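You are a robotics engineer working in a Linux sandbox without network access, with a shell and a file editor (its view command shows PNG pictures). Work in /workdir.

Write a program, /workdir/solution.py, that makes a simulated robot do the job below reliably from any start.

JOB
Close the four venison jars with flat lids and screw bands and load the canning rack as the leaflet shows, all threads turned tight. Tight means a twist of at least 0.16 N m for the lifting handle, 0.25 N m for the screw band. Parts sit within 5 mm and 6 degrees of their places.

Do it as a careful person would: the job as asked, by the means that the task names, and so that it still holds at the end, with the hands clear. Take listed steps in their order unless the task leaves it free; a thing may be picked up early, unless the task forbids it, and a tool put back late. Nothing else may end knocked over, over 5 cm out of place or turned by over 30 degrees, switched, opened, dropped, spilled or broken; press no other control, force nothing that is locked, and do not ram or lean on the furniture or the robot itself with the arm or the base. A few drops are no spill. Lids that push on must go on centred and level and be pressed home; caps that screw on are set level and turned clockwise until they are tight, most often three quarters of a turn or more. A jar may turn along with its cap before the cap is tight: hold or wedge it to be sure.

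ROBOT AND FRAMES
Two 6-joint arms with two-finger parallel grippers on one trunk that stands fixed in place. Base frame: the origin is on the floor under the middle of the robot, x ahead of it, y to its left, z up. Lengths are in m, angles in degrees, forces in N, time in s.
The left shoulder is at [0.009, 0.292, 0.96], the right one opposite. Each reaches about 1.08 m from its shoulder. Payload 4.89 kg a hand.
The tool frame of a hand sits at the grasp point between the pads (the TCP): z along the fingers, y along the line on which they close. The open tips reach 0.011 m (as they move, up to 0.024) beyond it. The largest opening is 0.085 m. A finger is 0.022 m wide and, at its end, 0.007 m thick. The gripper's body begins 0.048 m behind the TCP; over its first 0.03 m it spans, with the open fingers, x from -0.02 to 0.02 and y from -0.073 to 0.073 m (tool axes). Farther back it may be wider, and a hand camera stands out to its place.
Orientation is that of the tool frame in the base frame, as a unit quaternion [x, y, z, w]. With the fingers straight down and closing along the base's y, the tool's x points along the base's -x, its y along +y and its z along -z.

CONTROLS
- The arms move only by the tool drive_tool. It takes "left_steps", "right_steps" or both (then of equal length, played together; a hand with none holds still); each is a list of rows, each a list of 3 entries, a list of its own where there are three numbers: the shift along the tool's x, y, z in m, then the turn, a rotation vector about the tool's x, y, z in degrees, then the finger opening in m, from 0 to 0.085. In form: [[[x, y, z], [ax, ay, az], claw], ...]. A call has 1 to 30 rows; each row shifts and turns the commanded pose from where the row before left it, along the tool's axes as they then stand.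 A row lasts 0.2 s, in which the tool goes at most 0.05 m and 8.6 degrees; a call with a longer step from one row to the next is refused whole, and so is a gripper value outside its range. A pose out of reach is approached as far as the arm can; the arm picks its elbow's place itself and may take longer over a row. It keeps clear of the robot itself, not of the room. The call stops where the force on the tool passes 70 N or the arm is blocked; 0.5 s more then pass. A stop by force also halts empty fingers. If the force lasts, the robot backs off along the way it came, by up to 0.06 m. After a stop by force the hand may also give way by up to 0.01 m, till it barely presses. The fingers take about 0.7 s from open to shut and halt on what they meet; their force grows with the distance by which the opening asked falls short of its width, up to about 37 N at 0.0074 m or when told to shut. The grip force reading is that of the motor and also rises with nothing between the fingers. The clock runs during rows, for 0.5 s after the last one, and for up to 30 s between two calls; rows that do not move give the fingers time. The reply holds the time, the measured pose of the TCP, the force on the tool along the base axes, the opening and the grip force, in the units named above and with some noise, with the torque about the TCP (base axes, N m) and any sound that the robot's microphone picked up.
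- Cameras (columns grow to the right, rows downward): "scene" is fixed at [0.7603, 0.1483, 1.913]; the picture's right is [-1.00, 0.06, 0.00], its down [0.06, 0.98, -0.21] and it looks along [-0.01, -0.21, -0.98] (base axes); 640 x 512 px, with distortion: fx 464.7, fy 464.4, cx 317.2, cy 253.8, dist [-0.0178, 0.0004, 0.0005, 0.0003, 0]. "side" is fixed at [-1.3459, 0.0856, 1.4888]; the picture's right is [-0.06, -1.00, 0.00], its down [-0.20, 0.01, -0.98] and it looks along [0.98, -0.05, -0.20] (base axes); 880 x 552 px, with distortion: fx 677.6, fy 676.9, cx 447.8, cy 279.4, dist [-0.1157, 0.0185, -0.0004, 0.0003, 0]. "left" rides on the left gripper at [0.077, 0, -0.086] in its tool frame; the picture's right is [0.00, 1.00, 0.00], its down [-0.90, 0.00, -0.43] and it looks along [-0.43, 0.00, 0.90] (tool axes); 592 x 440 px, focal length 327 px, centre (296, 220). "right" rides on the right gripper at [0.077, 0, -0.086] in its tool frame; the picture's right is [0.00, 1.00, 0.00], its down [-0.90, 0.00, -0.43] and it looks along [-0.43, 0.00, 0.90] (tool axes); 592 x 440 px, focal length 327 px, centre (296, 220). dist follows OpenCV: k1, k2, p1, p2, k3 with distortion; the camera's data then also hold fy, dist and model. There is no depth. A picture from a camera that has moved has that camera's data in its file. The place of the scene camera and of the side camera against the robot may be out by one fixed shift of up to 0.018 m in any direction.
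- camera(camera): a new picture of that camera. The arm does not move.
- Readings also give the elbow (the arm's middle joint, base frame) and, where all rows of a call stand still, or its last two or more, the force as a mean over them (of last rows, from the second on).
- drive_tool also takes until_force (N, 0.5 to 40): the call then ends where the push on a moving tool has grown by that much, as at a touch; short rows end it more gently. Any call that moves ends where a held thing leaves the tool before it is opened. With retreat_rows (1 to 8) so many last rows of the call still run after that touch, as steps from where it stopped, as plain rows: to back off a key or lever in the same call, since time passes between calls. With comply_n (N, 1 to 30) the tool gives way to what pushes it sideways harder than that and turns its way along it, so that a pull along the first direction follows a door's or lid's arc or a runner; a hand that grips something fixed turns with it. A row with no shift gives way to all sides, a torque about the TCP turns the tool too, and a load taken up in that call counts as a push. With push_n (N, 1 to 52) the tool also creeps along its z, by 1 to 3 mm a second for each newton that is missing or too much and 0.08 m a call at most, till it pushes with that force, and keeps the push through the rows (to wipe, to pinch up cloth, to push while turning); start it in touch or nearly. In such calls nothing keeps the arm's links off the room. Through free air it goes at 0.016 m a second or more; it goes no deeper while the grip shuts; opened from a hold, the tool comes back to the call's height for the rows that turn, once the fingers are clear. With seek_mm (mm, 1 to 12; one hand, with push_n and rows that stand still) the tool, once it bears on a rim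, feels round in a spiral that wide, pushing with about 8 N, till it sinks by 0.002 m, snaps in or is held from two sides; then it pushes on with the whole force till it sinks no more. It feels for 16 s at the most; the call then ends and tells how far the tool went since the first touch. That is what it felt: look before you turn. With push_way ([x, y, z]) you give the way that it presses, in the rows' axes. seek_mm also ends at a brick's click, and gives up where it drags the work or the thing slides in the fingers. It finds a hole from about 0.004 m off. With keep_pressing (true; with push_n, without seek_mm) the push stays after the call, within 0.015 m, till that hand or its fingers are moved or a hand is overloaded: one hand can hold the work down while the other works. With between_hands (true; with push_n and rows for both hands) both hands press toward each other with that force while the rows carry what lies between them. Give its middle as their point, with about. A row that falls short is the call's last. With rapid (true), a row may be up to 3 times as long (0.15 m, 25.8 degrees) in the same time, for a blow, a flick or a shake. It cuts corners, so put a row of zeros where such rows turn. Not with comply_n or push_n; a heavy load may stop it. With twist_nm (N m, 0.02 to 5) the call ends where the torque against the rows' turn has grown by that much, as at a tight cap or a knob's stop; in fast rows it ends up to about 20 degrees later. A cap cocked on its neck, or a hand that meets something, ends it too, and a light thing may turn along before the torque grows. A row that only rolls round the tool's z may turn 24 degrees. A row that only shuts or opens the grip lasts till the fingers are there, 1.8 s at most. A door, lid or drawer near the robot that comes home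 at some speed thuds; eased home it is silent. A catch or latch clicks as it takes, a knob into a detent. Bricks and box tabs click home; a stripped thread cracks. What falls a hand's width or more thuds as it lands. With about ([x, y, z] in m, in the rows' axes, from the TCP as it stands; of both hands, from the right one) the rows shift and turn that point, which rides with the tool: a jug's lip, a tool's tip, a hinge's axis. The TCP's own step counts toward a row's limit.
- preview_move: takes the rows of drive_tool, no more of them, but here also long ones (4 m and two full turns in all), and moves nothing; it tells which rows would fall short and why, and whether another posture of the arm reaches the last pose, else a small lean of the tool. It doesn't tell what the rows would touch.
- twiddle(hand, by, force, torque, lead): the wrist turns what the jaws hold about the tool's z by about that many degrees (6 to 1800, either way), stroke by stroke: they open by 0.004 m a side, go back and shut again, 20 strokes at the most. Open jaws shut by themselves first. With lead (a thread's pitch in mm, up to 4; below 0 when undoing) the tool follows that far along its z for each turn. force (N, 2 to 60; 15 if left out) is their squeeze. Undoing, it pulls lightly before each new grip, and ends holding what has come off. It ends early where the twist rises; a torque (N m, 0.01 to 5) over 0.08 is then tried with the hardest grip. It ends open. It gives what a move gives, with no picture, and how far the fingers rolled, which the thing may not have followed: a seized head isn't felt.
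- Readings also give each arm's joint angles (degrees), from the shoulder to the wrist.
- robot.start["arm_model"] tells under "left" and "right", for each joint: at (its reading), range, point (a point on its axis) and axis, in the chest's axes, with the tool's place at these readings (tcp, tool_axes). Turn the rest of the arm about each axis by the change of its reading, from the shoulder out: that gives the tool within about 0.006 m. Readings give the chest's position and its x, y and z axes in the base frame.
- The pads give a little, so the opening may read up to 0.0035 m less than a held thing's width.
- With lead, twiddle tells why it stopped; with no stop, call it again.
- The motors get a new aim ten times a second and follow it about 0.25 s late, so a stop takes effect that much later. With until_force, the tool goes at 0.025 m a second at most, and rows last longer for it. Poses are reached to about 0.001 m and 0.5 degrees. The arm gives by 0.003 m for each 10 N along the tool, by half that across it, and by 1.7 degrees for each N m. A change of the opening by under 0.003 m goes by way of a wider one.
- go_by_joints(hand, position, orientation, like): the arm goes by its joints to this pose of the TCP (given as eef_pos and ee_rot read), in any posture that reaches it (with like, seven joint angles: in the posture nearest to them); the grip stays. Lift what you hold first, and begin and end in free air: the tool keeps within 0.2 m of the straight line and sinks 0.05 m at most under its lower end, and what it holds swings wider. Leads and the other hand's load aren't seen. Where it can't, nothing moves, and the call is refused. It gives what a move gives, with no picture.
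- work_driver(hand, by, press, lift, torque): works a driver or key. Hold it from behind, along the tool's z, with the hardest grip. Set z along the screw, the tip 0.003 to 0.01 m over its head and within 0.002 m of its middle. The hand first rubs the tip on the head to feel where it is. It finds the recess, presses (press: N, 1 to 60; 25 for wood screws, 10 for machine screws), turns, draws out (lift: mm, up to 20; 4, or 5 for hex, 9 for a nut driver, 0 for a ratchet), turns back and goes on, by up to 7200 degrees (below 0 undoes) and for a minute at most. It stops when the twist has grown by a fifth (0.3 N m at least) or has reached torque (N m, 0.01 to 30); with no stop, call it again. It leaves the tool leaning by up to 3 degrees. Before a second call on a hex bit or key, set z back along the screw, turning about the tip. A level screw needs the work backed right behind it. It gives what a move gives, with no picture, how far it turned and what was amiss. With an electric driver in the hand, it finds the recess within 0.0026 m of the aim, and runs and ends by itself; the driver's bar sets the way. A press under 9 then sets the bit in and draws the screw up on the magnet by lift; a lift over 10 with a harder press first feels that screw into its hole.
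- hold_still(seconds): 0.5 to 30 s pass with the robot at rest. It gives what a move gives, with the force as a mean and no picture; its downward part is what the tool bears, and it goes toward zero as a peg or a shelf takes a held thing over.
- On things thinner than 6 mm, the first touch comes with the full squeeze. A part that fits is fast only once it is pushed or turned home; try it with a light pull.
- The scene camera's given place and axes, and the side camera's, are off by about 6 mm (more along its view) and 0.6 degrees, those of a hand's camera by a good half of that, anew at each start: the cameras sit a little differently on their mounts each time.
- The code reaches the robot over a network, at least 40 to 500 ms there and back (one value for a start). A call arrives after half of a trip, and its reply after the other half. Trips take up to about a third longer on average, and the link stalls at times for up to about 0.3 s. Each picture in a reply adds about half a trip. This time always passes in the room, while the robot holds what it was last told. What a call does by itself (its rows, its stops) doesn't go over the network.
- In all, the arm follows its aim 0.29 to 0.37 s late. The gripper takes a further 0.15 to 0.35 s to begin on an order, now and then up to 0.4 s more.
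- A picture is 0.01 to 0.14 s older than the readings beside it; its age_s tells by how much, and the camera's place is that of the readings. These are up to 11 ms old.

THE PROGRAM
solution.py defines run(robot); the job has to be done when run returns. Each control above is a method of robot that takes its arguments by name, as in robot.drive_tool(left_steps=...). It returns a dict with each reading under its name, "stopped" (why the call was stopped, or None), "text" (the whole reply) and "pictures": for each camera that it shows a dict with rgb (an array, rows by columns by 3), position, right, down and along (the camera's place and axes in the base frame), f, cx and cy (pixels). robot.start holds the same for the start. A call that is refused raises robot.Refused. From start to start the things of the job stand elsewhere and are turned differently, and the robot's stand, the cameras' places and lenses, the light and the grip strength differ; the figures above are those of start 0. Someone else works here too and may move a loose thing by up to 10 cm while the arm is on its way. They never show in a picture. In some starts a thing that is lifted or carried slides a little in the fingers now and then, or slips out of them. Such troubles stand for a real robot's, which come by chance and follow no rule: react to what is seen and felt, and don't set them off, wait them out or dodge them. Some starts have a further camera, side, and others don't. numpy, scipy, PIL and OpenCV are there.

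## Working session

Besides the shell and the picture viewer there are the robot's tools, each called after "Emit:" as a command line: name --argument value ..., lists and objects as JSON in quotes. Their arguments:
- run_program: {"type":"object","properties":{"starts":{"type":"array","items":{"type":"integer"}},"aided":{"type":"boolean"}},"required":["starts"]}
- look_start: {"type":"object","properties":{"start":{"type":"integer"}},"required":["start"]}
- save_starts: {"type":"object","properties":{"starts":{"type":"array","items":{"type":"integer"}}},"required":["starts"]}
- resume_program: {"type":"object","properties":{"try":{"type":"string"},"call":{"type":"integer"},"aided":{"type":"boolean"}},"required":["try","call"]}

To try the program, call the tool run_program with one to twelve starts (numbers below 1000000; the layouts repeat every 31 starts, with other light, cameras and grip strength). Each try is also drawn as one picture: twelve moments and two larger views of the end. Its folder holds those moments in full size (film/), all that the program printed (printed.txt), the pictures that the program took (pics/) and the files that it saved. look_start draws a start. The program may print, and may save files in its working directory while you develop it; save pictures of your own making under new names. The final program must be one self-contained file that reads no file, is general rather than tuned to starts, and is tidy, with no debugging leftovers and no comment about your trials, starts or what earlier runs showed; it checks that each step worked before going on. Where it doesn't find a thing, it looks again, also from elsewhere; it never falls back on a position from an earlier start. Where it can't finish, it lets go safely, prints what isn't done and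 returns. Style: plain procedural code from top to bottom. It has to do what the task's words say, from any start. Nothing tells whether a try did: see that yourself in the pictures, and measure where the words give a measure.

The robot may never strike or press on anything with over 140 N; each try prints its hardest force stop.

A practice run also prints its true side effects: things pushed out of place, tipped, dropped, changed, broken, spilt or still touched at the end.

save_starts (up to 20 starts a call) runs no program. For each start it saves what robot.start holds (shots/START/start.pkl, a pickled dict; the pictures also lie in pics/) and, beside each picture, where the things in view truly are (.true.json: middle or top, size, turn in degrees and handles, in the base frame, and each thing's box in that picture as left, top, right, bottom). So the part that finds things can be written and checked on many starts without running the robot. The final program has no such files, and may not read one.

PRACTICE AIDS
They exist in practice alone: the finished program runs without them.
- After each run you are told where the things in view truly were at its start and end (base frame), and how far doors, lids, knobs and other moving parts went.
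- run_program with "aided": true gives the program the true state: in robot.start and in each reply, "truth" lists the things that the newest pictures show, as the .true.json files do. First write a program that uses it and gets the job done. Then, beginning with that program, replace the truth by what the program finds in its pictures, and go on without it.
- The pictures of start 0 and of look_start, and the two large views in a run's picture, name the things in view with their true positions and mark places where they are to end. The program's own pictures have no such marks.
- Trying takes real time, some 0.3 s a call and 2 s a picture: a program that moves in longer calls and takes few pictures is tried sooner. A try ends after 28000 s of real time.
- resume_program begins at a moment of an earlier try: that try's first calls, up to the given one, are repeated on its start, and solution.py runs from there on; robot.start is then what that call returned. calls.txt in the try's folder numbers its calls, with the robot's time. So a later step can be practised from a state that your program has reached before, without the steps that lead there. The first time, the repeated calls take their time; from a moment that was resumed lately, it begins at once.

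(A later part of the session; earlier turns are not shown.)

```bash
cd /workdir; cat runs/019_start2/printed.txt | sed "s/ q=.*//; s/'size[^y]*'yaw/'yaw/g" | cut -c1-260
```

```text
[0.0 0] left start p=[0.4622 0.1049 1.2058] F=[1.4, -0.4, 0.1] M=[-0.02, 0.0, 0.01] w=0.0852
[0.0 0] right start p=[ 0.5557 -0.2651  1.1705] F=[-0.1, 0.2, -0.2] M=[-0.03, 0.04, 0.0] w=0.0852
[4, 4, 4]
[8.0 6] right cal p=[ 0.4988 -0.056   1.111 ] F=[0.3, 0.1, 0.1] M=[-0.01, 0.01, 0.0] w=0.0852
[11.2 8] right cal p=[ 0.5777 -0.0158  1.0801] F=[0.6, 0.7, 0.0] M=[-0.02, 0.01, -0.02] w=0.0852
[14.2 10] right cal p=[0.5951 0.024  1.1551] F=[0.0, -0.8, -0.3] M=[0.01, -0.03, 0.01] w=0.0852
[19.6 14] right cal p=[ 0.5641 -0.0635  1.1809] F=[-0.1, 0.3, 0.9] M=[0.02, 0.01, 0.01] w=0.0852
[22.0 16] right cal p=[ 0.5859 -0.0224  1.0831] F=[-0.8, -0.6, -0.5] M=[-0.05, -0.01, 0.03] w=0.0852
[25.2 18] right cal p=[ 0.5457 -0.0129  1.0935] F=[-0.7, 0.5, 0.6] M=[-0.01, -0.02, 0.0] w=0.0852
[35.9 25] left cal p=[0.5029 0.0321 1.1132] F=[-0.5, 0.4, -1.4] M=[0.02, 0.0, -0.04] w=0.0852
[39.1 27] left cal p=[ 0.5808 -0.0178  1.0847] F=[-0.3, 0.2, 0.2] M=[0.0, -0.02, 0.01] w=0.0852
[42.1 29] left cal p=[ 0.5935 -0.0531  1.1533] F=[-0.6, -0.8, 0.1] M=[0.0, 0.01, 0.03] w=0.0852
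[47.5 31] left cal p=[0.5654 0.0317 1.1811] F=[-0.8, 0.3, -0.3] M=[-0.03, 0.0, 0.01] w=0.0852
[49.9 33] left cal p=[ 0.589  -0.0114  1.0815] F=[-0.3, -0.3, 0.4] M=[-0.01, 0.02, -0.03] w=0.0852
[53.1 36] left cal p=[ 0.5427 -0.0161  1.0938] F=[0.5, -0.4, 0.0] M=[-0.01, -0.01, 0.01] w=0.0852
[62.5 42] left settled 1 [-0.3 -0.4  0. ] p=[0.4877 0.1366 1.03  ] F=[0.5, 0.8, 0.2] M=[-0.02, 0.03, -0.02] w=0.0852
width 0.0599
{'name': 'venison jar', 'centre': [0.651, -0.009, 1.005], 'yaw': -23.0, 'tilt': 0, 'foot_top_z': [0.959, 1.051]}
[79.4 57] left settled 1 [-0.0109  0.3982  0.1   ] p=[ 0.6495 -0.0119  1.0158] F=[-0.9, -0.4, -2.8] M=[0.04, 0.0, 0.01] w=0.0599
[83.3 59] left STOP stopped in row 16 (left hand): the force on the tool changed by as much as was asked; the commanded pose now lies on the row's line, as far along as the tool got p=[ 0.649  -0.0131  0.9903] F=[-0.2, 0.6, -1.6] M=[0.02, 0.05, 0.02] w=0.0599
[83.3 59] left peck 0 sunk 21.4 p=[ 0.649  -0.0131  0.9903] F=[-0.2, 0.6, -1.6] M=[0.02, 0.05, 0.02] w=0.0599
JAR True {'name': 'venison jar', 'centre': [0.65, -0.013, 0.966], 'yaw': -23.0, 'tilt': 0, 'foot_top_z': [0.92, 1.012]}
[96.9 67] left settled 3 [1.1 0.9 0.7] p=[0.3841 0.0749 1.0307] F=[-0.2, 0.3, -0.5] M=[0.04, 0.02, -0.03] w=0.0853
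width 0.0601
{'name': 'venison jar', 'centre': [0.586, -0.081, 1.007], 'yaw': -20.0, 'tilt': 0, 'foot_top_z': [0.961, 1.053]}
[116.1 84] left settled 3 [-0.6018 -0.0891  0.    ] p=[ 0.5887 -0.081   1.0154] F=[0.2, 0.0, -3.1] M=[0.01, 0.04, 0.01] w=0.0601
[120.1 86] left STOP stopped in row 16 (left hand): the force on the tool changed by as much as was asked; the commanded pose now lies on the row's line, as far along as the tool got p=[ 0.5891 -0.0801  0.9897] F=[-0.5, 0.0, -2.1] M=[-0.03, -0.02, -0.03] w=0.0
[120.1 86] left peck 0 sunk 21.7 p=[ 0.5891 -0.0801  0.9897] F=[-0.5, 0.0, -2.1] M=[-0.03, -0.02, -0.03] w=0.0601
JAR True {'name': 'venison jar', 'centre': [0.588, -0.08, 0.966], 'yaw': -21.0, 'tilt': 0, 'foot_top_z': [0.92, 1.012]}
[131.0 94] left settled 1 [0.3 0.3 0.4] p=[0.4063 0.2133 1.0304] F=[0.9, 0.3, 0.2] M=[0.0, 0.03, 0.0] w=0.0851
width 0.0599
{'name': 'venison jar', 'centre': [0.519, -0.019, 1.007], 'yaw': 118.0, 'tilt': 0, 'foot_top_z': [0.96, 1.053]}
[150.3 110] left settled 3 [0.3109 0.1018 0.    ] p=[ 0.5203 -0.0197  1.0167] F=[0.4, -0.1, -3.0] M=[0.0, -0.01, 0.01] w=0.0599
[154.3 113] left STOP stopped in row 16 (left hand): the force on the tool changed by as much as was asked; the commanded pose now lies on the row's line, as far along as the tool got p=[ 0.5214 -0.0189  0.9903] F=[0.2, -1.2, -2.3] M=[0.02, 0.01, 0.01] w=0.059
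[154.3 113] left peck 0 sunk 22.4 p=[ 0.5214 -0.0189  0.9903] F=[0.2, -1.2, -2.3] M=[0.02, 0.01, 0.01] w=0.0599
JAR True {'name': 'venison jar', 'centre': [0.522, -0.019, 0.966], 'yaw': 117.0, 'tilt': 0, 'foot_top_z': [0.92, 1.012]}
[168.1 122] left settled 3 [-0.1  0.6  0.4] p=[0.5589 0.2906 1.0304] F=[-0.4, 0.5, -0.3] M=[0.0, -0.01, 0.04] w=0.0854
width 0.0599
{'name': 'venison jar', 'centre': [0.586, 0.05, 1.005], 'yaw': -178.0, 'tilt': 0, 'foot_top_z': [0.959, 1.051]}
[183.7 136] left settled 0 [-0.3982 -0.1109 -0.    ] p=[0.5788 0.0488 1.0146] F=[0.2, -0.4, -2.8] M=[0.02, 0.0, -0.01] w=0.0599
[185.4 137] left STOP stopped in row 5 (left hand): the force on the tool changed by as much as was asked; the commanded pose now lies on the row's line, as far along as the tool got p=[0.5779 0.0488 1.0095] F=[0.7, 0.3, -2.9] M=[-0.01, -0.03, 0.04] w=0.0599
[185.4 137] left peck 0 sunk 1.1 p=[0.5779 0.0488 1.0095] F=[0.7, 0.3, -2.9] M=[-0.01, -0.03, 0.04] w=0.0599
[191.4 141] left settled 3 [ 0.7018  0.0891 -0.7   ] p=[0.5824 0.049  1.0139] F=[0.2, 0.1, -3.2] M=[-0.02, -0.02, 0.01] w=0.0599
[193.6 142] left STOP stopped in row 8 (left hand): the force on the tool changed by as much as was asked; the commanded pose now lies on the row's line, as far along as the tool got p=[0.5817 0.0492 1.0033] F=[-0.3, -0.9, -2.5] M=[-0.06, 0.06, 0.01] w=0.0599
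[193.6 142] left peck 1 sunk 7.3 p=[0.5817 0.0492 1.0033] F=[-0.3, -0.9, -2.5] M=[-0.06, 0.06, 0.01] w=0.0599
[198.4 146] left settled 2 [-0.0482 -0.076  -0.4   ] p=[0.5804 0.051  1.0142] F=[0.8, 0.3, -3.9] M=[0.01, -0.03, 0.03] w=0.0599
[202.1 149] left STOP stopped in row 15 (left hand): the force on the tool changed by as much as was asked; the commanded pose now lies on the row's line, as far along as the tool got p=[0.5804 0.0505 0.9888] F=[0.0, 0.0, -2.6] M=[0.03, 0.03, -0.01] w=0.0599
[202.1 149] left peck 2 sunk 21.8 p=[0.5804 0.0505 0.9888] F=[0.0, 0.0, -2.6] M=[0.03, 0.03, -0.01] w=0.0599
JAR True {'name': 'venison jar', 'centre': [0.582, 0.051, 0.966], 'yaw': -178.0, 'tilt': 0, 'foot_top_z': [0.92, 1.012]}
[222.8 161] right settled 3 [ 0.4281 -1.0122 -0.2824] p=[ 0.8718 -0.1277  0.9708] F=[-1.4, 0.0, -0.5] M=[-0.01, 0.01, 0.0] w=0.0725
[224.7 162] right down [-0.0526 -0.8282  0.5438] p=[ 0.8793 -0.1303  0.9535] F=[0.3, -0.7, 0.6] M=[0.01, 0.02, 0.0] w=0.0725
width 0.0534
[227.0 163] right gripped p=[ 0.8792 -0.1302  0.9536] F=[0.2, 0.1, 0.6] M=[0.02, -0.01, 0.0] w=0.0534
{'name': 'flat lid', 'centre': [0.818, -0.109, 1.065], 'yaw': -47.0, 'tilt': 2, 'foot_top_z': [1.061, 1.068]}
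{'name': 'flat lid', 'centre': [0.522, 0.047, 1.045], 'yaw': -26.0, 'tilt': 1, 'foot_top_z': [1.042, 1.048]}
[239.6 173] right settled 3 [0.5 0.4 0.1] p=[0.5834 0.0515 1.0401] F=[-0.6, 0.2, 0.0] M=[0.0, -0.01, -0.01] w=0.0534
[242.7 176] right STOP stopped in row 10 (right hand): the force on the tool changed by as much as was asked; the commanded pose now lies on the row's line, as far along as the tool got p=[0.5823 0.051  1.0334] F=[-0.7, -0.4, 0.4] M=[-0.01, 0.0, -0.01] w=0.053
[242.7 176] right set sunk 2.6 p=[0.5823 0.051  1.0334] F=[-0.7, -0.4, 0.4] M=[-0.01, 0.0, -0.01] w=0.0534
ON {'name': 'flat lid', 'centre': [0.581, 0.051, 1.011], 'yaw': -26.0, 'tilt': 0, 'foot_top_z': [1.009, 1.014]} {'name': 'venison jar', 'centre': [0.582, 0.051, 0.966], 'yaw': -177.0, 'tilt': 0, 'foot_top_z': [0.92, 1.012]}
[255.3 183] right settled 3 [ 0.9195  0.9595 -0.3824] p=[ 0.9315 -0.1882  0.9707] F=[0.6, -0.1, -0.4] M=[0.02, 0.01, 0.01] w=0.0718
[257.3 184] right down [-0.61    0.0796  1.3438] p=[ 0.9377 -0.1925  0.9543] F=[0.2, -0.7, -0.3] M=[-0.05, -0.02, -0.02] w=0.0718
width 0.0543
[259.3 185] right gripped p=[ 0.9378 -0.1926  0.9543] F=[0.1, -0.6, 0.2] M=[-0.03, 0.0, -0.01] w=0.0543
{'name': 'flat lid', 'centre': [0.882, -0.166, 1.067], 'yaw': -47.0, 'tilt': 0, 'foot_top_z': [1.064, 1.069]}
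{'name': 'flat lid', 'centre': [0.459, -0.019, 1.043], 'yaw': -25.0, 'tilt': 1, 'foot_top_z': [1.04, 1.046]}
[272.7 195] right settled 3 [-0.8  1.2  0.4] p=[ 0.5217 -0.0171  1.0413] F=[0.6, -0.8, 0.0] M=[-0.03, 0.02, 0.0] w=0.0543
[275.6 198] right STOP stopped in row 10 (right hand): the force on the tool changed by as much as was asked; the commanded pose now lies on the row's line, as far along as the tool got p=[ 0.5226 -0.0175  1.0345] F=[1.1, -1.3, 0.1] M=[-0.01, 0.01, 0.02] w=0.0
[275.6 198] right set sunk 2.4 p=[ 0.5226 -0.0175  1.0345] F=[1.1, -1.3, 0.1] M=[-0.01, 0.01, 0.02] w=0.0543
ON {'name': 'flat lid', 'centre': [0.521, -0.018, 1.011], 'yaw': -25.0, 'tilt': 0, 'foot_top_z': [1.009, 1.014]} {'name': 'venison jar', 'centre': [0.521, -0.019, 0.966], 'yaw': 117.0, 'tilt': 0, 'foot_top_z': [0.92, 1.012]}
[287.8 206] right settled 3 [-1.3229  0.2935  0.4176] p=[ 0.8062 -0.186   0.9715] F=[0.5, 0.6, 0.3] M=[-0.02, -0.01, -0.03] w=0.0718
[289.6 206] right down [-1.8217  0.3523  0.2438] p=[ 0.8135 -0.1892  0.9532] F=[1.1, -0.1, -0.6] M=[0.0, 0.0, 0.0] w=0.0718
width 0.054
[291.9 208] right gripped p=[ 0.8134 -0.1892  0.9531] F=[0.2, -0.8, -0.6] M=[0.01, -0.02, 0.0] w=0.054
{'name': 'flat lid', 'centre': [0.757, -0.165, 1.064], 'yaw': -47.0, 'tilt': 0, 'foot_top_z': [1.062, 1.067]}
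{'name': 'flat lid', 'centre': [0.591, -0.008, 1.043], 'yaw': -30.0, 'tilt': 1, 'foot_top_z': [1.04, 1.046]}
[301.7 216] right settled 1 [ 0.   0.2 -0.4] p=[ 0.6497 -0.0125  1.0391] F=[-0.7, 0.1, 0.5] M=[0.0, -0.02, 0.02] w=0.054
[304.6 218] right set sunk 3.4 p=[ 0.6503 -0.0133  1.0321] F=[-0.5, -1.4, 1.7] M=[0.02, -0.02, 0.0] w=0.054
ON {'name': 'flat lid', 'centre': [0.65, -0.013, 1.011], 'yaw': -31.0, 'tilt': 0, 'foot_top_z': [1.009, 1.014]} {'name': 'venison jar', 'centre': [0.65, -0.013, 0.966], 'yaw': -23.0, 'tilt': 0, 'foot_top_z': [0.92, 1.012]}
[317.0 226] right settled 3 [-0.9758 -1.2462  0.4176] p=[ 0.8658 -0.25    0.9715] F=[0.6, -0.2, -0.5] M=[0.01, 0.01, 0.0] w=0.072
[319.0 227] right down [-1.0701  0.3624 -0.3562] p=[ 0.8732 -0.2523  0.9526] F=[0.6, 0.1, 1.2] M=[0.02, 0.0, -0.01] w=0.072
width 0.0544
[321.5 228] right gripped p=[ 0.8732 -0.2525  0.9525] F=[-0.1, 0.0, 0.3] M=[0.0, 0.0, -0.01] w=0.0544
{'name': 'flat lid', 'centre': [0.818, -0.225, 1.069], 'yaw': -46.0, 'tilt': 1, 'foot_top_z': [1.066, 1.072]}
{'name': 'flat lid', 'centre': [0.531, -0.066, 1.044], 'yaw': -29.0, 'tilt': 1, 'foot_top_z': [1.041, 1.047]}
[334.2 237] right settled 3 [-0.7 -0.  -0.4] p=[ 0.5877 -0.0803  1.0385] F=[0.4, 0.5, -0.7] M=[-0.03, -0.02, -0.03] w=0.0544
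[337.2 240] right set sunk 3.3 p=[ 0.5878 -0.0811  1.0316] F=[0.6, 0.9, 2.3] M=[0.05, -0.01, -0.04] w=0.0544
ON {'name': 'flat lid', 'centre': [0.587, -0.081, 1.011], 'yaw': -29.0, 'tilt': 0, 'foot_top_z': [1.009, 1.014]} {'name': 'venison jar', 'centre': [0.588, -0.081, 0.966], 'yaw': -20.0, 'tilt': 0, 'foot_top_z': [0.92, 1.012]}
[348.6 247] right settled 3 [-0.2355  0.4718 -0.2604] p=[ 0.663  -0.1972  0.9551] F=[0.5, 0.5, 1.1] M=[0.02, 0.0, 0.0] w=0.074
[350.6 248] right down [ 1.5272  1.0372 -0.0342] p=[ 0.6726 -0.1998  0.9372] F=[-0.9, -1.0, -0.4] M=[0.03, -0.01, 0.03] w=0.074
width 0.0617
[352.6 249] right gripped p=[ 0.6724 -0.1998  0.9374] F=[-0.2, -0.5, -0.2] M=[0.02, 0.04, 0.05] w=0.0617
{'name': 'screw band', 'centre': [0.609, -0.176, 1.057], 'yaw': -49.0, 'tilt': 0, 'foot_top_z': [1.05, 1.065]}
{'name': 'screw band', 'centre': [0.518, 0.047, 1.05], 'yaw': -26.0, 'tilt': 0, 'foot_top_z': [1.042, 1.058]}
[364.8 258] right settled 3 [0.5 0.6 0.4] p=[0.5852 0.0521 1.0424] F=[-0.2, -0.1, 0.3] M=[0.03, -0.03, 0.0] w=0.0617
[368.9 262] right set sunk 8.4 p=[0.5847 0.0509 1.0296] F=[0.5, -1.6, 1.6] M=[-0.04, -0.04, 0.01] w=0.0617
ON {'name': 'screw band', 'centre': [0.582, 0.051, 1.014], 'yaw': -26.0, 'tilt': 0, 'foot_top_z': [1.006, 1.021]} {'name': 'venison jar', 'centre': [0.582, 0.051, 0.966], 'yaw': -178.0, 'tilt': 0, 'foot_top_z': [0.92, 1.012]}
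[377.4 266] right settled 3 [0.3 0.1 0.4] p=[0.5823 0.0511 1.0522] F=[-0.1, 0.4, 0.4] M=[-0.01, 0.03, 0.0] w=0.0448
[379.7 268] right STOP stopped in row 8 (right hand): the force on the tool changed by as much as was asked; the commanded pose now lies on the row's line, as far along as the tool got p=[0.5827 0.0512 1.0431] F=[-0.6, -0.1, 0.8] M=[-0.02, 0.01, 0.01] w=0.0448
[379.7 268] right band touch p=[0.5827 0.0512 1.0431] F=[-0.6, -0.1, 0.8] M=[-0.02, 0.01, 0.01] w=0.0448
[386.5 275] right rolled p=[0.5825 0.0513 1.039 ] F=[0.3, 1.3, 18.1] M=[-0.06, 0.07, 0.03] w=0.0452
[387.6 277] right STOP stopped in row 2 (right hand): the held thing left the tool; the commanded pose is now the measured one p=[0.5827 0.0515 1.0458] F=[1.0, -0.9, -0.5] M=[0.02, -0.01, 0.02] w=0.0436
[396.0 280] right settled 3 [-1.2 -0.5 -0.7] p=[0.5808 0.0505 1.0511] F=[1.5, 0.3, 0.1] M=[0.0, 0.01, -0.01] w=0.0436
[398.7 282] right STOP stopped in row 10 (right hand): the force on the tool changed by as much as was asked; the commanded pose now lies on the row's line, as far along as the tool got p=[0.5822 0.05   1.0395] F=[-0.4, 1.2, 0.8] M=[-0.02, 0.02, 0.02] w=0.0436
[398.7 282] right band touch p=[0.5822 0.05   1.0395] F=[-0.4, 1.2, 0.8] M=[-0.02, 0.02, 0.02] w=0.0436
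[403.6 288] right rolled p=[0.5832 0.0498 1.0371] F=[-0.5, -0.4, 18.2] M=[0.0, -0.01, 0.16] w=0.0453
[408.3 294] right tight p=[0.5828 0.0499 1.0357] F=[-3.7, -2.5, 52.5] M=[-0.07, 0.14, 0.4] w=0.0484
[410.3 296] right tight p=[0.5825 0.0502 1.0359] F=[-4.0, -1.2, 53.2] M=[-0.14, 0.18, 0.42] w=0.0487
[412.3 298] right tight p=[0.583  0.0502 1.0359] F=[-3.1, -1.7, 52.6] M=[-0.11, 0.15, 0.32] w=0.0487
[414.3 301] right tight p=[0.5825 0.0501 1.0358] F=[-5.0, -1.0, 52.3] M=[-0.11, 0.25, 0.36] w=0.0487
[415.6 302] right STOP stopped in row 3 (right hand): the held thing left the tool; the commanded pose is now the measured one p=[0.5848 0.0499 1.0473] F=[0.0, 0.5, 0.0] M=[-0.02, -0.02, 0.0] w=0.0581
DONE {'name': 'screw band', 'centre': [0.583, 0.05, 1.008], 'yaw': 150.0, 'tilt': 0, 'foot_top_z': [1.0, 1.016]} {'name': 'venison jar', 'centre': [0.583, 0.05, 0.966], 'yaw': 95.0, 'tilt': 0, 'foot_top_z': [0.92, 1.012]}
[431.1 311] right settled 3 [ 0.2447 -0.3008  0.2396] p=[ 0.7068 -0.2713  0.9556] F=[-0.4, -0.1, -0.3] M=[-0.01, 0.01, -0.01] w=0.0744
[433.1 312] right down [-1.2578  0.079   0.8658] p=[ 0.7127 -0.275   0.9381] F=[0.5, 0.2, 0.0] M=[0.0, 0.01, 0.01] w=0.0744
width 0.0614
[435.5 313] right gripped p=[ 0.7125 -0.274   0.9378] F=[-0.2, -0.6, -0.6] M=[0.02, 0.0, -0.02] w=0.0614
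{'name': 'screw band', 'centre': [0.658, -0.244, 1.057], 'yaw': -36.0, 'tilt': 0, 'foot_top_z': [1.049, 1.065]}
{'name': 'screw band', 'centre': [0.463, -0.019, 1.052], 'yaw': -9.0, 'tilt': 0, 'foot_top_z': [1.044, 1.06]}
[447.9 322] right settled 3 [ 0.2 -0.6  1.4] p=[ 0.5213 -0.0191  1.0439] F=[0.4, -0.1, 0.0] M=[0.01, -0.02, 0.0] w=0.0614
[451.9 326] right set sunk 8.9 p=[ 0.5193 -0.0179  1.0296] F=[0.5, 1.3, 2.6] M=[-0.08, 0.01, -0.01] w=0.061
ON {'name': 'screw band', 'centre': [0.52, -0.018, 1.014], 'yaw': -10.0, 'tilt': 0, 'foot_top_z': [1.006, 1.021]} {'name': 'venison jar', 'centre': [0.52, -0.018, 0.966], 'yaw': 117.0, 'tilt': 0, 'foot_top_z': [0.92, 1.012]}
[460.4 332] right settled 3 [-0.4  0.4  0.3] p=[ 0.5196 -0.0176  1.0521] F=[0.4, 0.2, 0.3] M=[0.0, -0.01, 0.0] w=0.0445
[462.8 333] right STOP stopped in row 8 (right hand): the force on the tool changed by as much as was asked; the commanded pose now lies on the row's line, as far along as the tool got p=[ 0.5198 -0.017   1.0433] F=[0.2, 0.4, 0.7] M=[0.02, 0.02, 0.02] w=0.0445
[462.8 333] right band touch p=[ 0.5198 -0.017   1.0433] F=[0.2, 0.4, 0.7] M=[0.02, 0.02, 0.02] w=0.0445
[469.6 341] right rolled p=[ 0.5208 -0.0174  1.0386] F=[2.0, 1.2, 18.5] M=[-0.04, -0.08, 0.02] w=0.0455
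[470.7 342] right STOP stopped in row 2 (right hand): the held thing left the tool; the commanded pose is now the measured one p=[ 0.5209 -0.0172  1.0464] F=[-0.1, 1.6, -0.2] M=[0.03, 0.0, 0.02] w=0.0427
[479.1 346] right settled 3 [-0.6  0.3 -0.2] p=[ 0.5194 -0.0177  1.0516] F=[-1.4, 1.3, -0.2] M=[0.01, 0.03, -0.02] w=0.0439
[481.8 348] right STOP stopped in row 10 (right hand): the force on the tool changed by as much as was asked; the commanded pose now lies on the row's line, as far along as the tool got p=[ 0.5202 -0.0182  1.0395] F=[0.6, 0.8, 0.1] M=[0.02, -0.02, -0.04] w=0.0
[481.8 348] right band touch p=[ 0.5202 -0.0182  1.0395] F=[0.6, 0.8, 0.1] M=[0.02, -0.02, -0.04] w=0.0439
[487.5 356] right rolled p=[ 0.52   -0.0173  1.0372] F=[0.6, 1.2, 18.6] M=[0.02, 0.0, 0.08] w=0.0455
[493.0 363] right tight p=[ 0.5205 -0.0178  1.0358] F=[-4.7, -2.4, 52.2] M=[0.02, 0.17, 0.39] w=0.0493
[495.1 366] right tight p=[ 0.5203 -0.0179  1.0357] F=[-4.8, -3.2, 52.3] M=[-0.08, 0.13, 0.41] w=0.0493
[497.0 368] right tight p=[ 0.5201 -0.0179  1.0357] F=[-4.3, -2.3, 51.9] M=[-0.07, 0.09, 0.38] w=0.0493
[499.0 371] right tight p=[ 0.5204 -0.0177  1.0357] F=[-3.6, -3.3, 52.0] M=[-0.1, 0.09, 0.36] w=0.0493
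[500.2 372] right STOP stopped in row 3 (right hand): the held thing left the tool; the commanded pose is now the measured one p=[ 0.5212 -0.0183  1.0373] F=[0.4, 0.5, 0.4] M=[-0.01, 0.03, 0.01] w=0.0581
DONE {'name': 'screw band', 'centre': [0.52, -0.017, 1.008], 'yaw': 167.0, 'tilt': 0, 'foot_top_z': [1.0, 1.016]} {'name': 'venison jar', 'centre': [0.52, -0.017, 0.966], 'yaw': 30.0, 'tilt': 0, 'foot_top_z': [0.92, 1.012]}
[514.8 381] right settled 3 [ 0.1833 -0.5791 -0.3604] p=[ 0.7711 -0.348   0.955 ] F=[0.5, -0.2, -0.3] M=[0.02, -0.01, 0.0] w=0.0748
[516.8 383] right down [ 0.1722 -0.313  -0.6342] p=[ 0.778  -0.3526  0.9366] F=[0.6, 0.5, -0.5] M=[0.0, 0.02, -0.01] w=0.0748
width 0.061
[518.9 385] right gripped p=[ 0.7779 -0.3526  0.9363] F=[-0.2, -0.2, -0.3] M=[0.02, -0.01, 0.04] w=0.061
{'name': 'screw band', 'centre': [0.726, -0.314, 1.06], 'yaw': -117.0, 'tilt': 0, 'foot_top_z': [1.052, 1.068]}
{'name': 'screw band', 'centre': [0.588, -0.006, 1.051], 'yaw': -88.0, 'tilt': 0, 'foot_top_z': [1.043, 1.059]}
[530.3 397] right settled 2 [-0.1  0.1  0.2] p=[ 0.6519 -0.0135  1.0404] F=[-0.9, -0.2, -0.1] M=[0.0, 0.01, -0.01] w=0.061
[534.6 402] right STOP stopped in row 15 (right hand): the force on the tool changed by as much as was asked; the commanded pose now lies on the row's line, as far along as the tool got p=[ 0.6509 -0.0138  1.0284] F=[0.4, -0.5, 0.5] M=[0.1, 0.05, -0.01] w=0.06
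[534.6 402] right set sunk 7.8 p=[ 0.6509 -0.0138  1.0284] F=[0.4, -0.5, 0.5] M=[0.1, 0.05, -0.01] w=0.061
ON {'name': 'screw band', 'centre': [0.649, -0.014, 1.014], 'yaw': -88.0, 'tilt': 0, 'foot_top_z': [1.006, 1.021]} {'name': 'venison jar', 'centre': [0.649, -0.014, 0.966], 'yaw': -23.0, 'tilt': 0, 'foot_top_z': [0.92, 1.012]}
[543.5 408] right settled 3 [0.7 0.1 0.8] p=[ 0.6497 -0.0139  1.0526] F=[0.0, -0.1, -0.1] M=[0.01, 0.01, -0.01] w=0.0444
[545.6 410] right STOP stopped in row 8 (right hand): the force on the tool changed by as much as was asked; the commanded pose now lies on the row's line, as far along as the tool got p=[ 0.6497 -0.0139  1.0434] F=[-0.9, 0.3, 1.0] M=[-0.05, -0.02, -0.04] w=0.
[545.6 410] right band touch p=[ 0.6497 -0.0139  1.0434] F=[-0.9, 0.3, 1.0] M=[-0.05, -0.02, -0.04] w=0.0444
[552.4 419] right rolled p=[ 0.6507 -0.0145  1.0387] F=[4.2, 0.6, 17.4] M=[-0.2, -0.31, 0.06] w=0.0452
[553.5 420] right STOP stopped in row 2 (right hand): the held thing left the tool; the commanded pose is now the measured one p=[ 0.65   -0.0139  1.045 ] F=[-0.1, -0.3, 1.1] M=[0.03, 0.01, 0.01] w=0.0434
[561.9 424] right settled 3 [-0.4  1.1 -0.7] p=[ 0.6486 -0.0129  1.0511] F=[-0.5, 0.5, 0.2] M=[-0.02, -0.03, 0.01] w=0.0438
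[564.3 425] right STOP stopped in row 9 (right hand): the force on the tool changed by as much as was asked; the commanded pose now lies on the row's line, as far along as the tool got p=[ 0.6502 -0.0129  1.0396] F=[0.4, -0.9, 1.9] M=[-0.06, -0.03, 0.0] w=0.04
[564.3 425] right band touch p=[ 0.6502 -0.0129  1.0396] F=[0.4, -0.9, 1.9] M=[-0.06, -0.03, 0.0] w=0.0444
[569.8 434] right rolled p=[ 0.6507 -0.0143  1.0367] F=[-1.3, -3.1, 16.3] M=[-0.28, 0.14, 0.04] w=0.0452
[576.4 445] right tight p=[ 0.6501 -0.0156  1.0348] F=[-5.6, -9.1, 53.2] M=[-0.46, 0.41, 0.21] w=0.0499
[578.4 450] right tight p=[ 0.6496 -0.0153  1.035 ] F=[-7.5, -8.3, 52.5] M=[-0.37, 0.46, 0.53] w=0.0487
[581.3 455] right tight p=[ 0.6486 -0.0149  1.0352] F=[-7.6, -8.3, 52.6] M=[-0.43, 0.47, 0.23] w=0.0482
[583.3 459] right tight p=[ 0.6487 -0.0141  1.0349] F=[-8.9, -6.7, 51.3] M=[-0.27, 0.62, 0.51] w=0.0502
[584.6 461] right STOP stopped in row 3 (right hand): the held thing left the tool; the commanded pose is now the measured one p=[ 0.6485 -0.0148  1.0535] F=[0.7, 0.6, -0.6] M=[0.04, 0.01, -0.01] w=0.0445
DONE {'name': 'screw band', 'centre': [0.651, -0.011, 1.008], 'yaw': 96.0, 'tilt': 0, 'foot_top_z': [1.0, 1.016]} {'name': 'venison jar', 'centre': [0.651, -0.011, 0.966], 'yaw': -102.0, 'tilt': 0, 'foot_top_z': [0.92, 1.012]}
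[601.7 474] right settled 3 [ 0.2235 -0.6387  0.2396] p=[ 0.7522 -0.0851  0.9556] F=[0.1, 0.3, 0.0] M=[-0.02, -0.02, -0.02] w=0.0744
[603.7 476] right down [-0.2659 -1.0467  0.7658] p=[ 0.7599 -0.0876  0.938 ] F=[0.1, 0.4, -0.3] M=[0.0, -0.01, 0.0] w=0.0744
width 0.061
[605.8 478] right gripped p=[ 0.7598 -0.0874  0.938 ] F=[0.1, -0.5, 0.3] M=[-0.01, 0.0, 0.01] w=0.061
{'name': 'screw band', 'centre': [0.699, -0.071, 1.057], 'yaw': -23.0, 'tilt': 0, 'foot_top_z': [1.049, 1.065]}
{'name': 'screw band', 'centre': [0.528, -0.07, 1.048], 'yaw': -18.0, 'tilt': 0, 'foot_top_z': [1.04, 1.056]}
[616.4 491] right settled 2 [0.3 0.1 0.3] p=[ 0.5896 -0.0805  1.0421] F=[-0.3, 0.1, -0.7] M=[0.0, -0.01, -0.02] w=0.061
[620.4 496] right set sunk 8.0 p=[ 0.5889 -0.0806  1.0298] F=[0.7, -0.4, 1.6] M=[-0.01, 0.01, 0.04] w=0.061
ON {'name': 'screw band', 'centre': [0.587, -0.08, 1.014], 'yaw': -18.0, 'tilt': 0, 'foot_top_z': [1.006, 1.021]} {'name': 'venison jar', 'centre': [0.587, -0.08, 0.966], 'yaw': -21.0, 'tilt': 0, 'foot_top_z': [0.92, 1.012]}
[629.3 503] right settled 3 [-0.2 -0.3 -0.3] p=[ 0.5868 -0.0803  1.0515] F=[0.2, 0.5, -0.2] M=[0.01, 0.02, 0.01] w=0.0442
[631.4 504] right STOP stopped in row 7 (right hand): the force on the tool changed by as much as was asked; the commanded pose now lies on the row's line, as far along as the tool got p=[ 0.5873 -0.0794  1.0432] F=[-0.5, -0.2, 0.1] M=[-0.03, -0.03, 0.0] w=0.0
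[631.4 504] right band touch p=[ 0.5873 -0.0794  1.0432] F=[-0.5, -0.2, 0.1] M=[-0.03, -0.03, 0.0] w=0.0443
[638.2 512] right rolled p=[ 0.5888 -0.08    1.039 ] F=[1.9, -0.7, 17.5] M=[-0.07, -0.08, 0.06] w=0.0453
[639.4 513] right STOP stopped in row 2 (right hand): the held thing left the tool; the commanded pose is now the measured one p=[ 0.5873 -0.0792  1.0482] F=[-0.3, -0.1, 0.3] M=[0.01, 0.02, -0.01] w=0.0428
[647.8 517] right settled 3 [ 0.6 -0.1 -0.5] p=[ 0.5876 -0.0801  1.0513] F=[-0.4, -0.1, -0.1] M=[0.03, 0.0, -0.02] w=0.0443
[650.4 519] right STOP stopped in row 10 (right hand): the force on the tool changed by as much as was asked; the commanded pose now lies on the row's line, as far along as the tool got p=[ 0.5881 -0.0792  1.0394] F=[0.5, -0.4, 0.3] M=[0.01, -0.01, 0.0] w=0.04
[650.4 519] right band touch p=[ 0.5881 -0.0792  1.0394] F=[0.5, -0.4, 0.3] M=[0.01, -0.01, 0.0] w=0.0443
[656.0 527] right rolled p=[ 0.5875 -0.0801  1.037 ] F=[-2.0, -1.6, 16.8] M=[-0.2, 0.1, 0.08] w=0.0434
[660.9 534] right tight p=[ 0.5883 -0.0803  1.0354] F=[-3.0, -5.6, 51.7] M=[-0.29, 0.27, 0.35] w=0.049
[663.0 537] right tight p=[ 0.588  -0.0802  1.0353] F=[-3.9, -4.1, 50.7] M=[-0.19, 0.25, 0.42] w=0.049
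[664.9 540] right tight p=[ 0.5875 -0.0802  1.0352] F=[-4.3, -5.8, 51.9] M=[-0.2, 0.25, 0.37] w=0.049
[666.9 543] right tight p=[ 0.5871 -0.0801  1.0352] F=[-5.1, -4.4, 52.5] M=[-0.18, 0.17, 0.4] w=0.049
[668.2 544] right STOP stopped in row 3 (right hand): the held thing left the tool; the commanded pose is now the measured one p=[ 0.5865 -0.082   1.0489] F=[-0.2, -0.3, -1.0] M=[0.0, 0.0, 0.01] w=0.0436
DONE {'name': 'screw band', 'centre': [0.588, -0.079, 1.008], 'yaw': 161.0, 'tilt': 0, 'foot_top_z': [1.0, 1.016]} {'name': 'venison jar', 'centre': [0.588, -0.079, 0.966], 'yaw': -104.0, 'tilt': 0, 'foot_top_z': [0.92, 1.012]}
[683.5 553] left settled 2 [ 0.1739 -0.0872 -0.4   ] p=[0.6063 0.1776 0.9576] F=[0.9, -0.1, -0.1] M=[0.01, 0.01, 0.02] w=0.0806
width 0.0561
{'name': 'lifting handle', 'centre': [0.585, -0.015, 1.054], 'yaw': -132.0, 'tilt': 0, 'foot_top_z': [0.994, 1.114]}
[704.9 570] left settled 3 [-0.7 -0.2 -0.2] p=[ 0.5736 -0.0075  1.0804] F=[0.2, 0.0, -0.7] M=[0.01, 0.02, 0.0] w=0.0561
[707.4 572] left STOP stopped in row 9 (left hand): the force on the tool changed by as much as was asked; the commanded pose now lies on the row's line, as far along as the tool got p=[ 0.5746 -0.0066  1.0675] F=[0.5, -0.9, 0.3] M=[-0.14, 0.01, 0.01] w=0.0561
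[707.4 572] left peck 0 sunk 10.1 p=[ 0.5746 -0.0066  1.0675] F=[0.5, -0.9, 0.3] M=[-0.14, 0.01, 0.01] w=0.0561
[721.2 581] left settled 3 [-0.1 -0.4 -0.4] p=[ 0.5849 -0.0164  1.0776] F=[0.9, 0.1, 0.6] M=[0.03, 0.0, 0.01] w=0.0753
[728.8 590] left handle turn p=[ 0.5853 -0.0156  1.077 ] F=[3.1, 3.4, 6.5] M=[0.04, 0.13, 0.05] w=0.0176
[734.8 593] left settled 0 [-0.15  0.1  -0.1 ] p=[ 0.5848 -0.0159  1.0773] F=[0.3, -0.2, -0.4] M=[0.0, -0.03, 0.01] w=0.0751
[742.4 602] left handle turn p=[ 0.5852 -0.0156  1.0766] F=[3.2, 2.6, 8.1] M=[0.29, -0.15, 0.06] w=0.018
[749.6 606] left settled 1 [-0.15  0.35 -0.2 ] p=[ 0.585  -0.0155  1.0766] F=[-0.7, -0.4, 0.1] M=[0.0, 0.02, 0.01] w=0.075
[757.2 615] left handle turn p=[ 0.585  -0.016   1.0758] F=[-0.2, -0.4, 7.5] M=[0.04, 0.08, 0.05] w=0.018
[766.0 620] left settled 2 [ 0.25 -0.15  0.4 ] p=[ 0.5854 -0.016   1.0766] F=[0.0, -1.1, -0.4] M=[-0.02, -0.01, 0.0] w=0.0749
[773.5 630] left handle turn p=[ 0.5851 -0.016   1.0761] F=[-0.4, 0.8, 8.7] M=[0.05, 0.11, 0.05] w=0.018
[779.7 633] left settled 0 [-0.35  0.05  0.3 ] p=[ 0.5848 -0.0159  1.0759] F=[0.3, -0.4, 0.5] M=[0.0, -0.01, 0.02] w=0.0752
[787.1 643] left handle turn p=[ 0.5853 -0.0159  1.0754] F=[-0.7, 0.3, 7.5] M=[0.05, -0.14, 0.01] w=0.018
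[794.5 648] left settled 1 [-0.3   0.05  0.5 ] p=[ 0.5848 -0.0159  1.0755] F=[0.9, 0.5, 0.1] M=[0.01, 0.01, 0.02] w=0.0751
[801.7 659] left STOP stopped in row 24 (left hand): the torque grew by the amount asked; the commanded pose is now the measured one p=[ 0.5851 -0.0158  1.0748] F=[1.2, 0.1, 0.5] M=[-0.01, 0.03, -0.16] w=0.0182
[801.7 659] left handle turn p=[ 0.5851 -0.0158  1.0748] F=[1.2, 0.1, 0.5] M=[-0.01, 0.03, -0.16] w=0.0182
[803.1 660] left handle tight p=[ 0.585  -0.0157  1.0747] F=[-0.4, -0.3, 17.5] M=[0.07, 0.17, 0.2] w=0.0182
[804.5 662] left handle tight p=[ 0.585  -0.0157  1.0747] F=[0.0, 1.3, 18.8] M=[0.14, 0.14, 0.23] w=0.0182
[805.9 664] left handle tight p=[ 0.5851 -0.0157  1.0746] F=[-1.1, 0.9, 19.0] M=[0.09, 0.16, 0.25] w=0.0182
[807.5 666] left handle tight p=[ 0.5851 -0.0158  1.0745] F=[-0.7, 1.2, 18.7] M=[0.06, 0.21, 0.22] w=0.0182
[808.9 668] left handle tight p=[ 0.5851 -0.0158  1.0744] F=[-0.9, 0.2, 18.9] M=[0.08, 0.13, 0.27] w=0.0182
[810.4 670] left handle tight p=[ 0.5851 -0.0158  1.0744] F=[-1.7, 0.4, 17.8] M=[0.11, -0.05, 0.3] w=0.0182
[811.7 671] left handle tight p=[ 0.5851 -0.0156  1.074 ] F=[-1.1, 0.6, 15.9] M=[0.07, 0.14, 0.66] w=0.0191
[{'name': 'lifting handle', 'centre': [0.585, -0.016, 1.009], 'yaw': -132.0, 'tilt': 0, 'foot_top_z': [0.949, 1.069]}]
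```

```bash
cd /workdir; ls; ls runs | tail -8; cat dev/p/motion.py
```

```text
dev
pics
runs
shots
solution.py
start0
012_start0
013_start0
014_start0
015_start0
016_start0
017_start0
018_start0
019_start2
import numpy as np, cv2, pickle, time
from scipy.spatial.transform import Rotation
np.set_printoptions(precision=4,suppress=True,linewidth=200)

UP = np.array([0.0, 0.0, 1.0])
OPEN, SHUT = 0.085, 0.0
EYE = np.array([0.077, 0.0, -0.086])
SIGHT = np.array([-0.4292, 0.0, 0.9032])
bot = {}

class Trouble(Exception):
    pass

def unit(v):
    return np.asarray(v, float) / np.linalg.norm(v)

def heading(angle):
    return np.array([np.cos(np.radians(angle)), np.sin(np.radians(angle)), 0.0])

def azimuth(v):
    return np.degrees(np.arctan2(v[1], v[0]))

def wrap(angle, period=360.0):
    return (angle + period / 2) % period - period / 2

def turned(vector):
    return Rotation.from_rotvec(vector, degrees=True).as_matrix()

def at_height(p, z):
    return np.array([p[0], p[1], z])

def tip_reach(claw):
    return np.interp(claw, [0.018, 0.044, 0.054, 0.062, 0.072, 0.085], [0.0241, 0.0218, 0.0202, 0.0183, 0.0156, 0.0108])

def pose(side):
    now = bot["now"]
    return np.array(now[side + "_eef_pos"]), Rotation.from_quat(now[side + "_ee_rot"]).as_matrix()

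def attitude(yaw, lean=0.0, toward=0.0):
    return turned(lean * heading(toward - 90)) @ turned(yaw * UP) @ np.diag([-1.0, 1.0, -1.0])

def arm_heading(side, p):
    v = (p - bot["base"][side])[:2]
    return azimuth(v) + (1 if side == "left" else -1) * np.degrees(np.arcsin(min(0.133 / np.linalg.norm(v), 1)))

def lean_and_yaw(side, p, R):
    axis = np.cross(-UP, R[:, 2])
    lean = axis / max(np.linalg.norm(axis), 1e-9) * np.degrees(np.arccos(np.clip(-R[2, 2], -1, 1)))
    middle = arm_heading(side, p - 0.24 * R[:, 2])
    return np.r_[lean[:2], middle + wrap(azimuth(-(turned(-lean) @ R)[:, 0]) - middle)]

def drive(side, rows, **options):
    for i in range(0, len(rows), 30):
        bot["now"] = bot["robot"].drive_tool(**{side + "_steps": rows[i:i + 30]}, **options)
        if bot["now"]["stopped"]:
            log(side, "STOP " + bot["now"]["stopped"])
            break
    return bot["now"]["stopped"]

def row(side, shift=(0, 0, 0), turn=(0, 0, 0)):
    return [[float(v) for v in shift], [float(v) for v in turn], float(bot["claw"][side])]

def move(side, p, R=None, step=0.04, **options):
    p0, R0 = pose(side)
    R = R0 if R is None else R
    a, b = lean_and_yaw(side, p0, R0), lean_and_yaw(side, p, R)
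    n = int(max(np.linalg.norm(p - p0) / step, (np.linalg.norm((b - a)[:2]) + abs(b[2] - a[2])) / 8.4)) + 1
    rows = []
    for k in range(1, n + 1):
        c = a + (b - a) * k / n
        R1 = turned([c[0], c[1], 0]) @ attitude(c[2])
        rows.append(row(side, R0.T @ (p - p0) / n, Rotation.from_matrix(R0.T @ R1).as_rotvec(degrees=True)))
        R0 = R1
    return drive(side, rows + [row(side)], **options)

def settle(side, p, R, tolerance=0.0005):
    for k in range(4):
        move(side, p, R)
        if np.linalg.norm(pose(side)[0] - p) < tolerance:
            break
    log(side, f"settled {k} {(pose(side)[0]-p)*1000}")

def travel(side, p, R, over):
    here = pose(side)[0]
    if here[2] < over - 0.005:
        move(side, at_height(here, over))
    if p[2] < over - 0.005:
        move(side, at_height(p, over), R)
    move(side, p, R)

def grip(side, claw):
    bot["claw"][side] = claw
    drive(side, [row(side)])
    return bot["now"][side + "_grip_width"]

def touch(side, shift, force=3.0, step=0.002):
    p, R = pose(side)
    n = int(np.linalg.norm(shift) / step) + 1
    return drive(side, [row(side, R.T @ shift / n)] * n, until_force=force)

def roll(side, angle, step, **options):
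    n = int(np.ceil(abs(angle) / step))
    return drive(side, [row(side, turn=(0, 0, angle / n))] * n, **options)

def log(side, tag):
    r = bot["now"]
    print(f"[{r['t']} {time.time()-bot['t0']:.0f}] {side} {tag} p={pose(side)[0]} F={r[side+'_wrist_force']} M={r[side+'_moment']} w={r[side+'_grip_width']} q={r[side+'_joint angles']}")

def begin(robot):
    s = robot.start
    bot.update(robot=robot, now=s, claw={"left": OPEN, "right": OPEN}, t0=time.time(), n=0,
               base={h: np.array(s["chest position"]) + s["arm_model"][h]["point"][0] for h in ("left", "right")})
```

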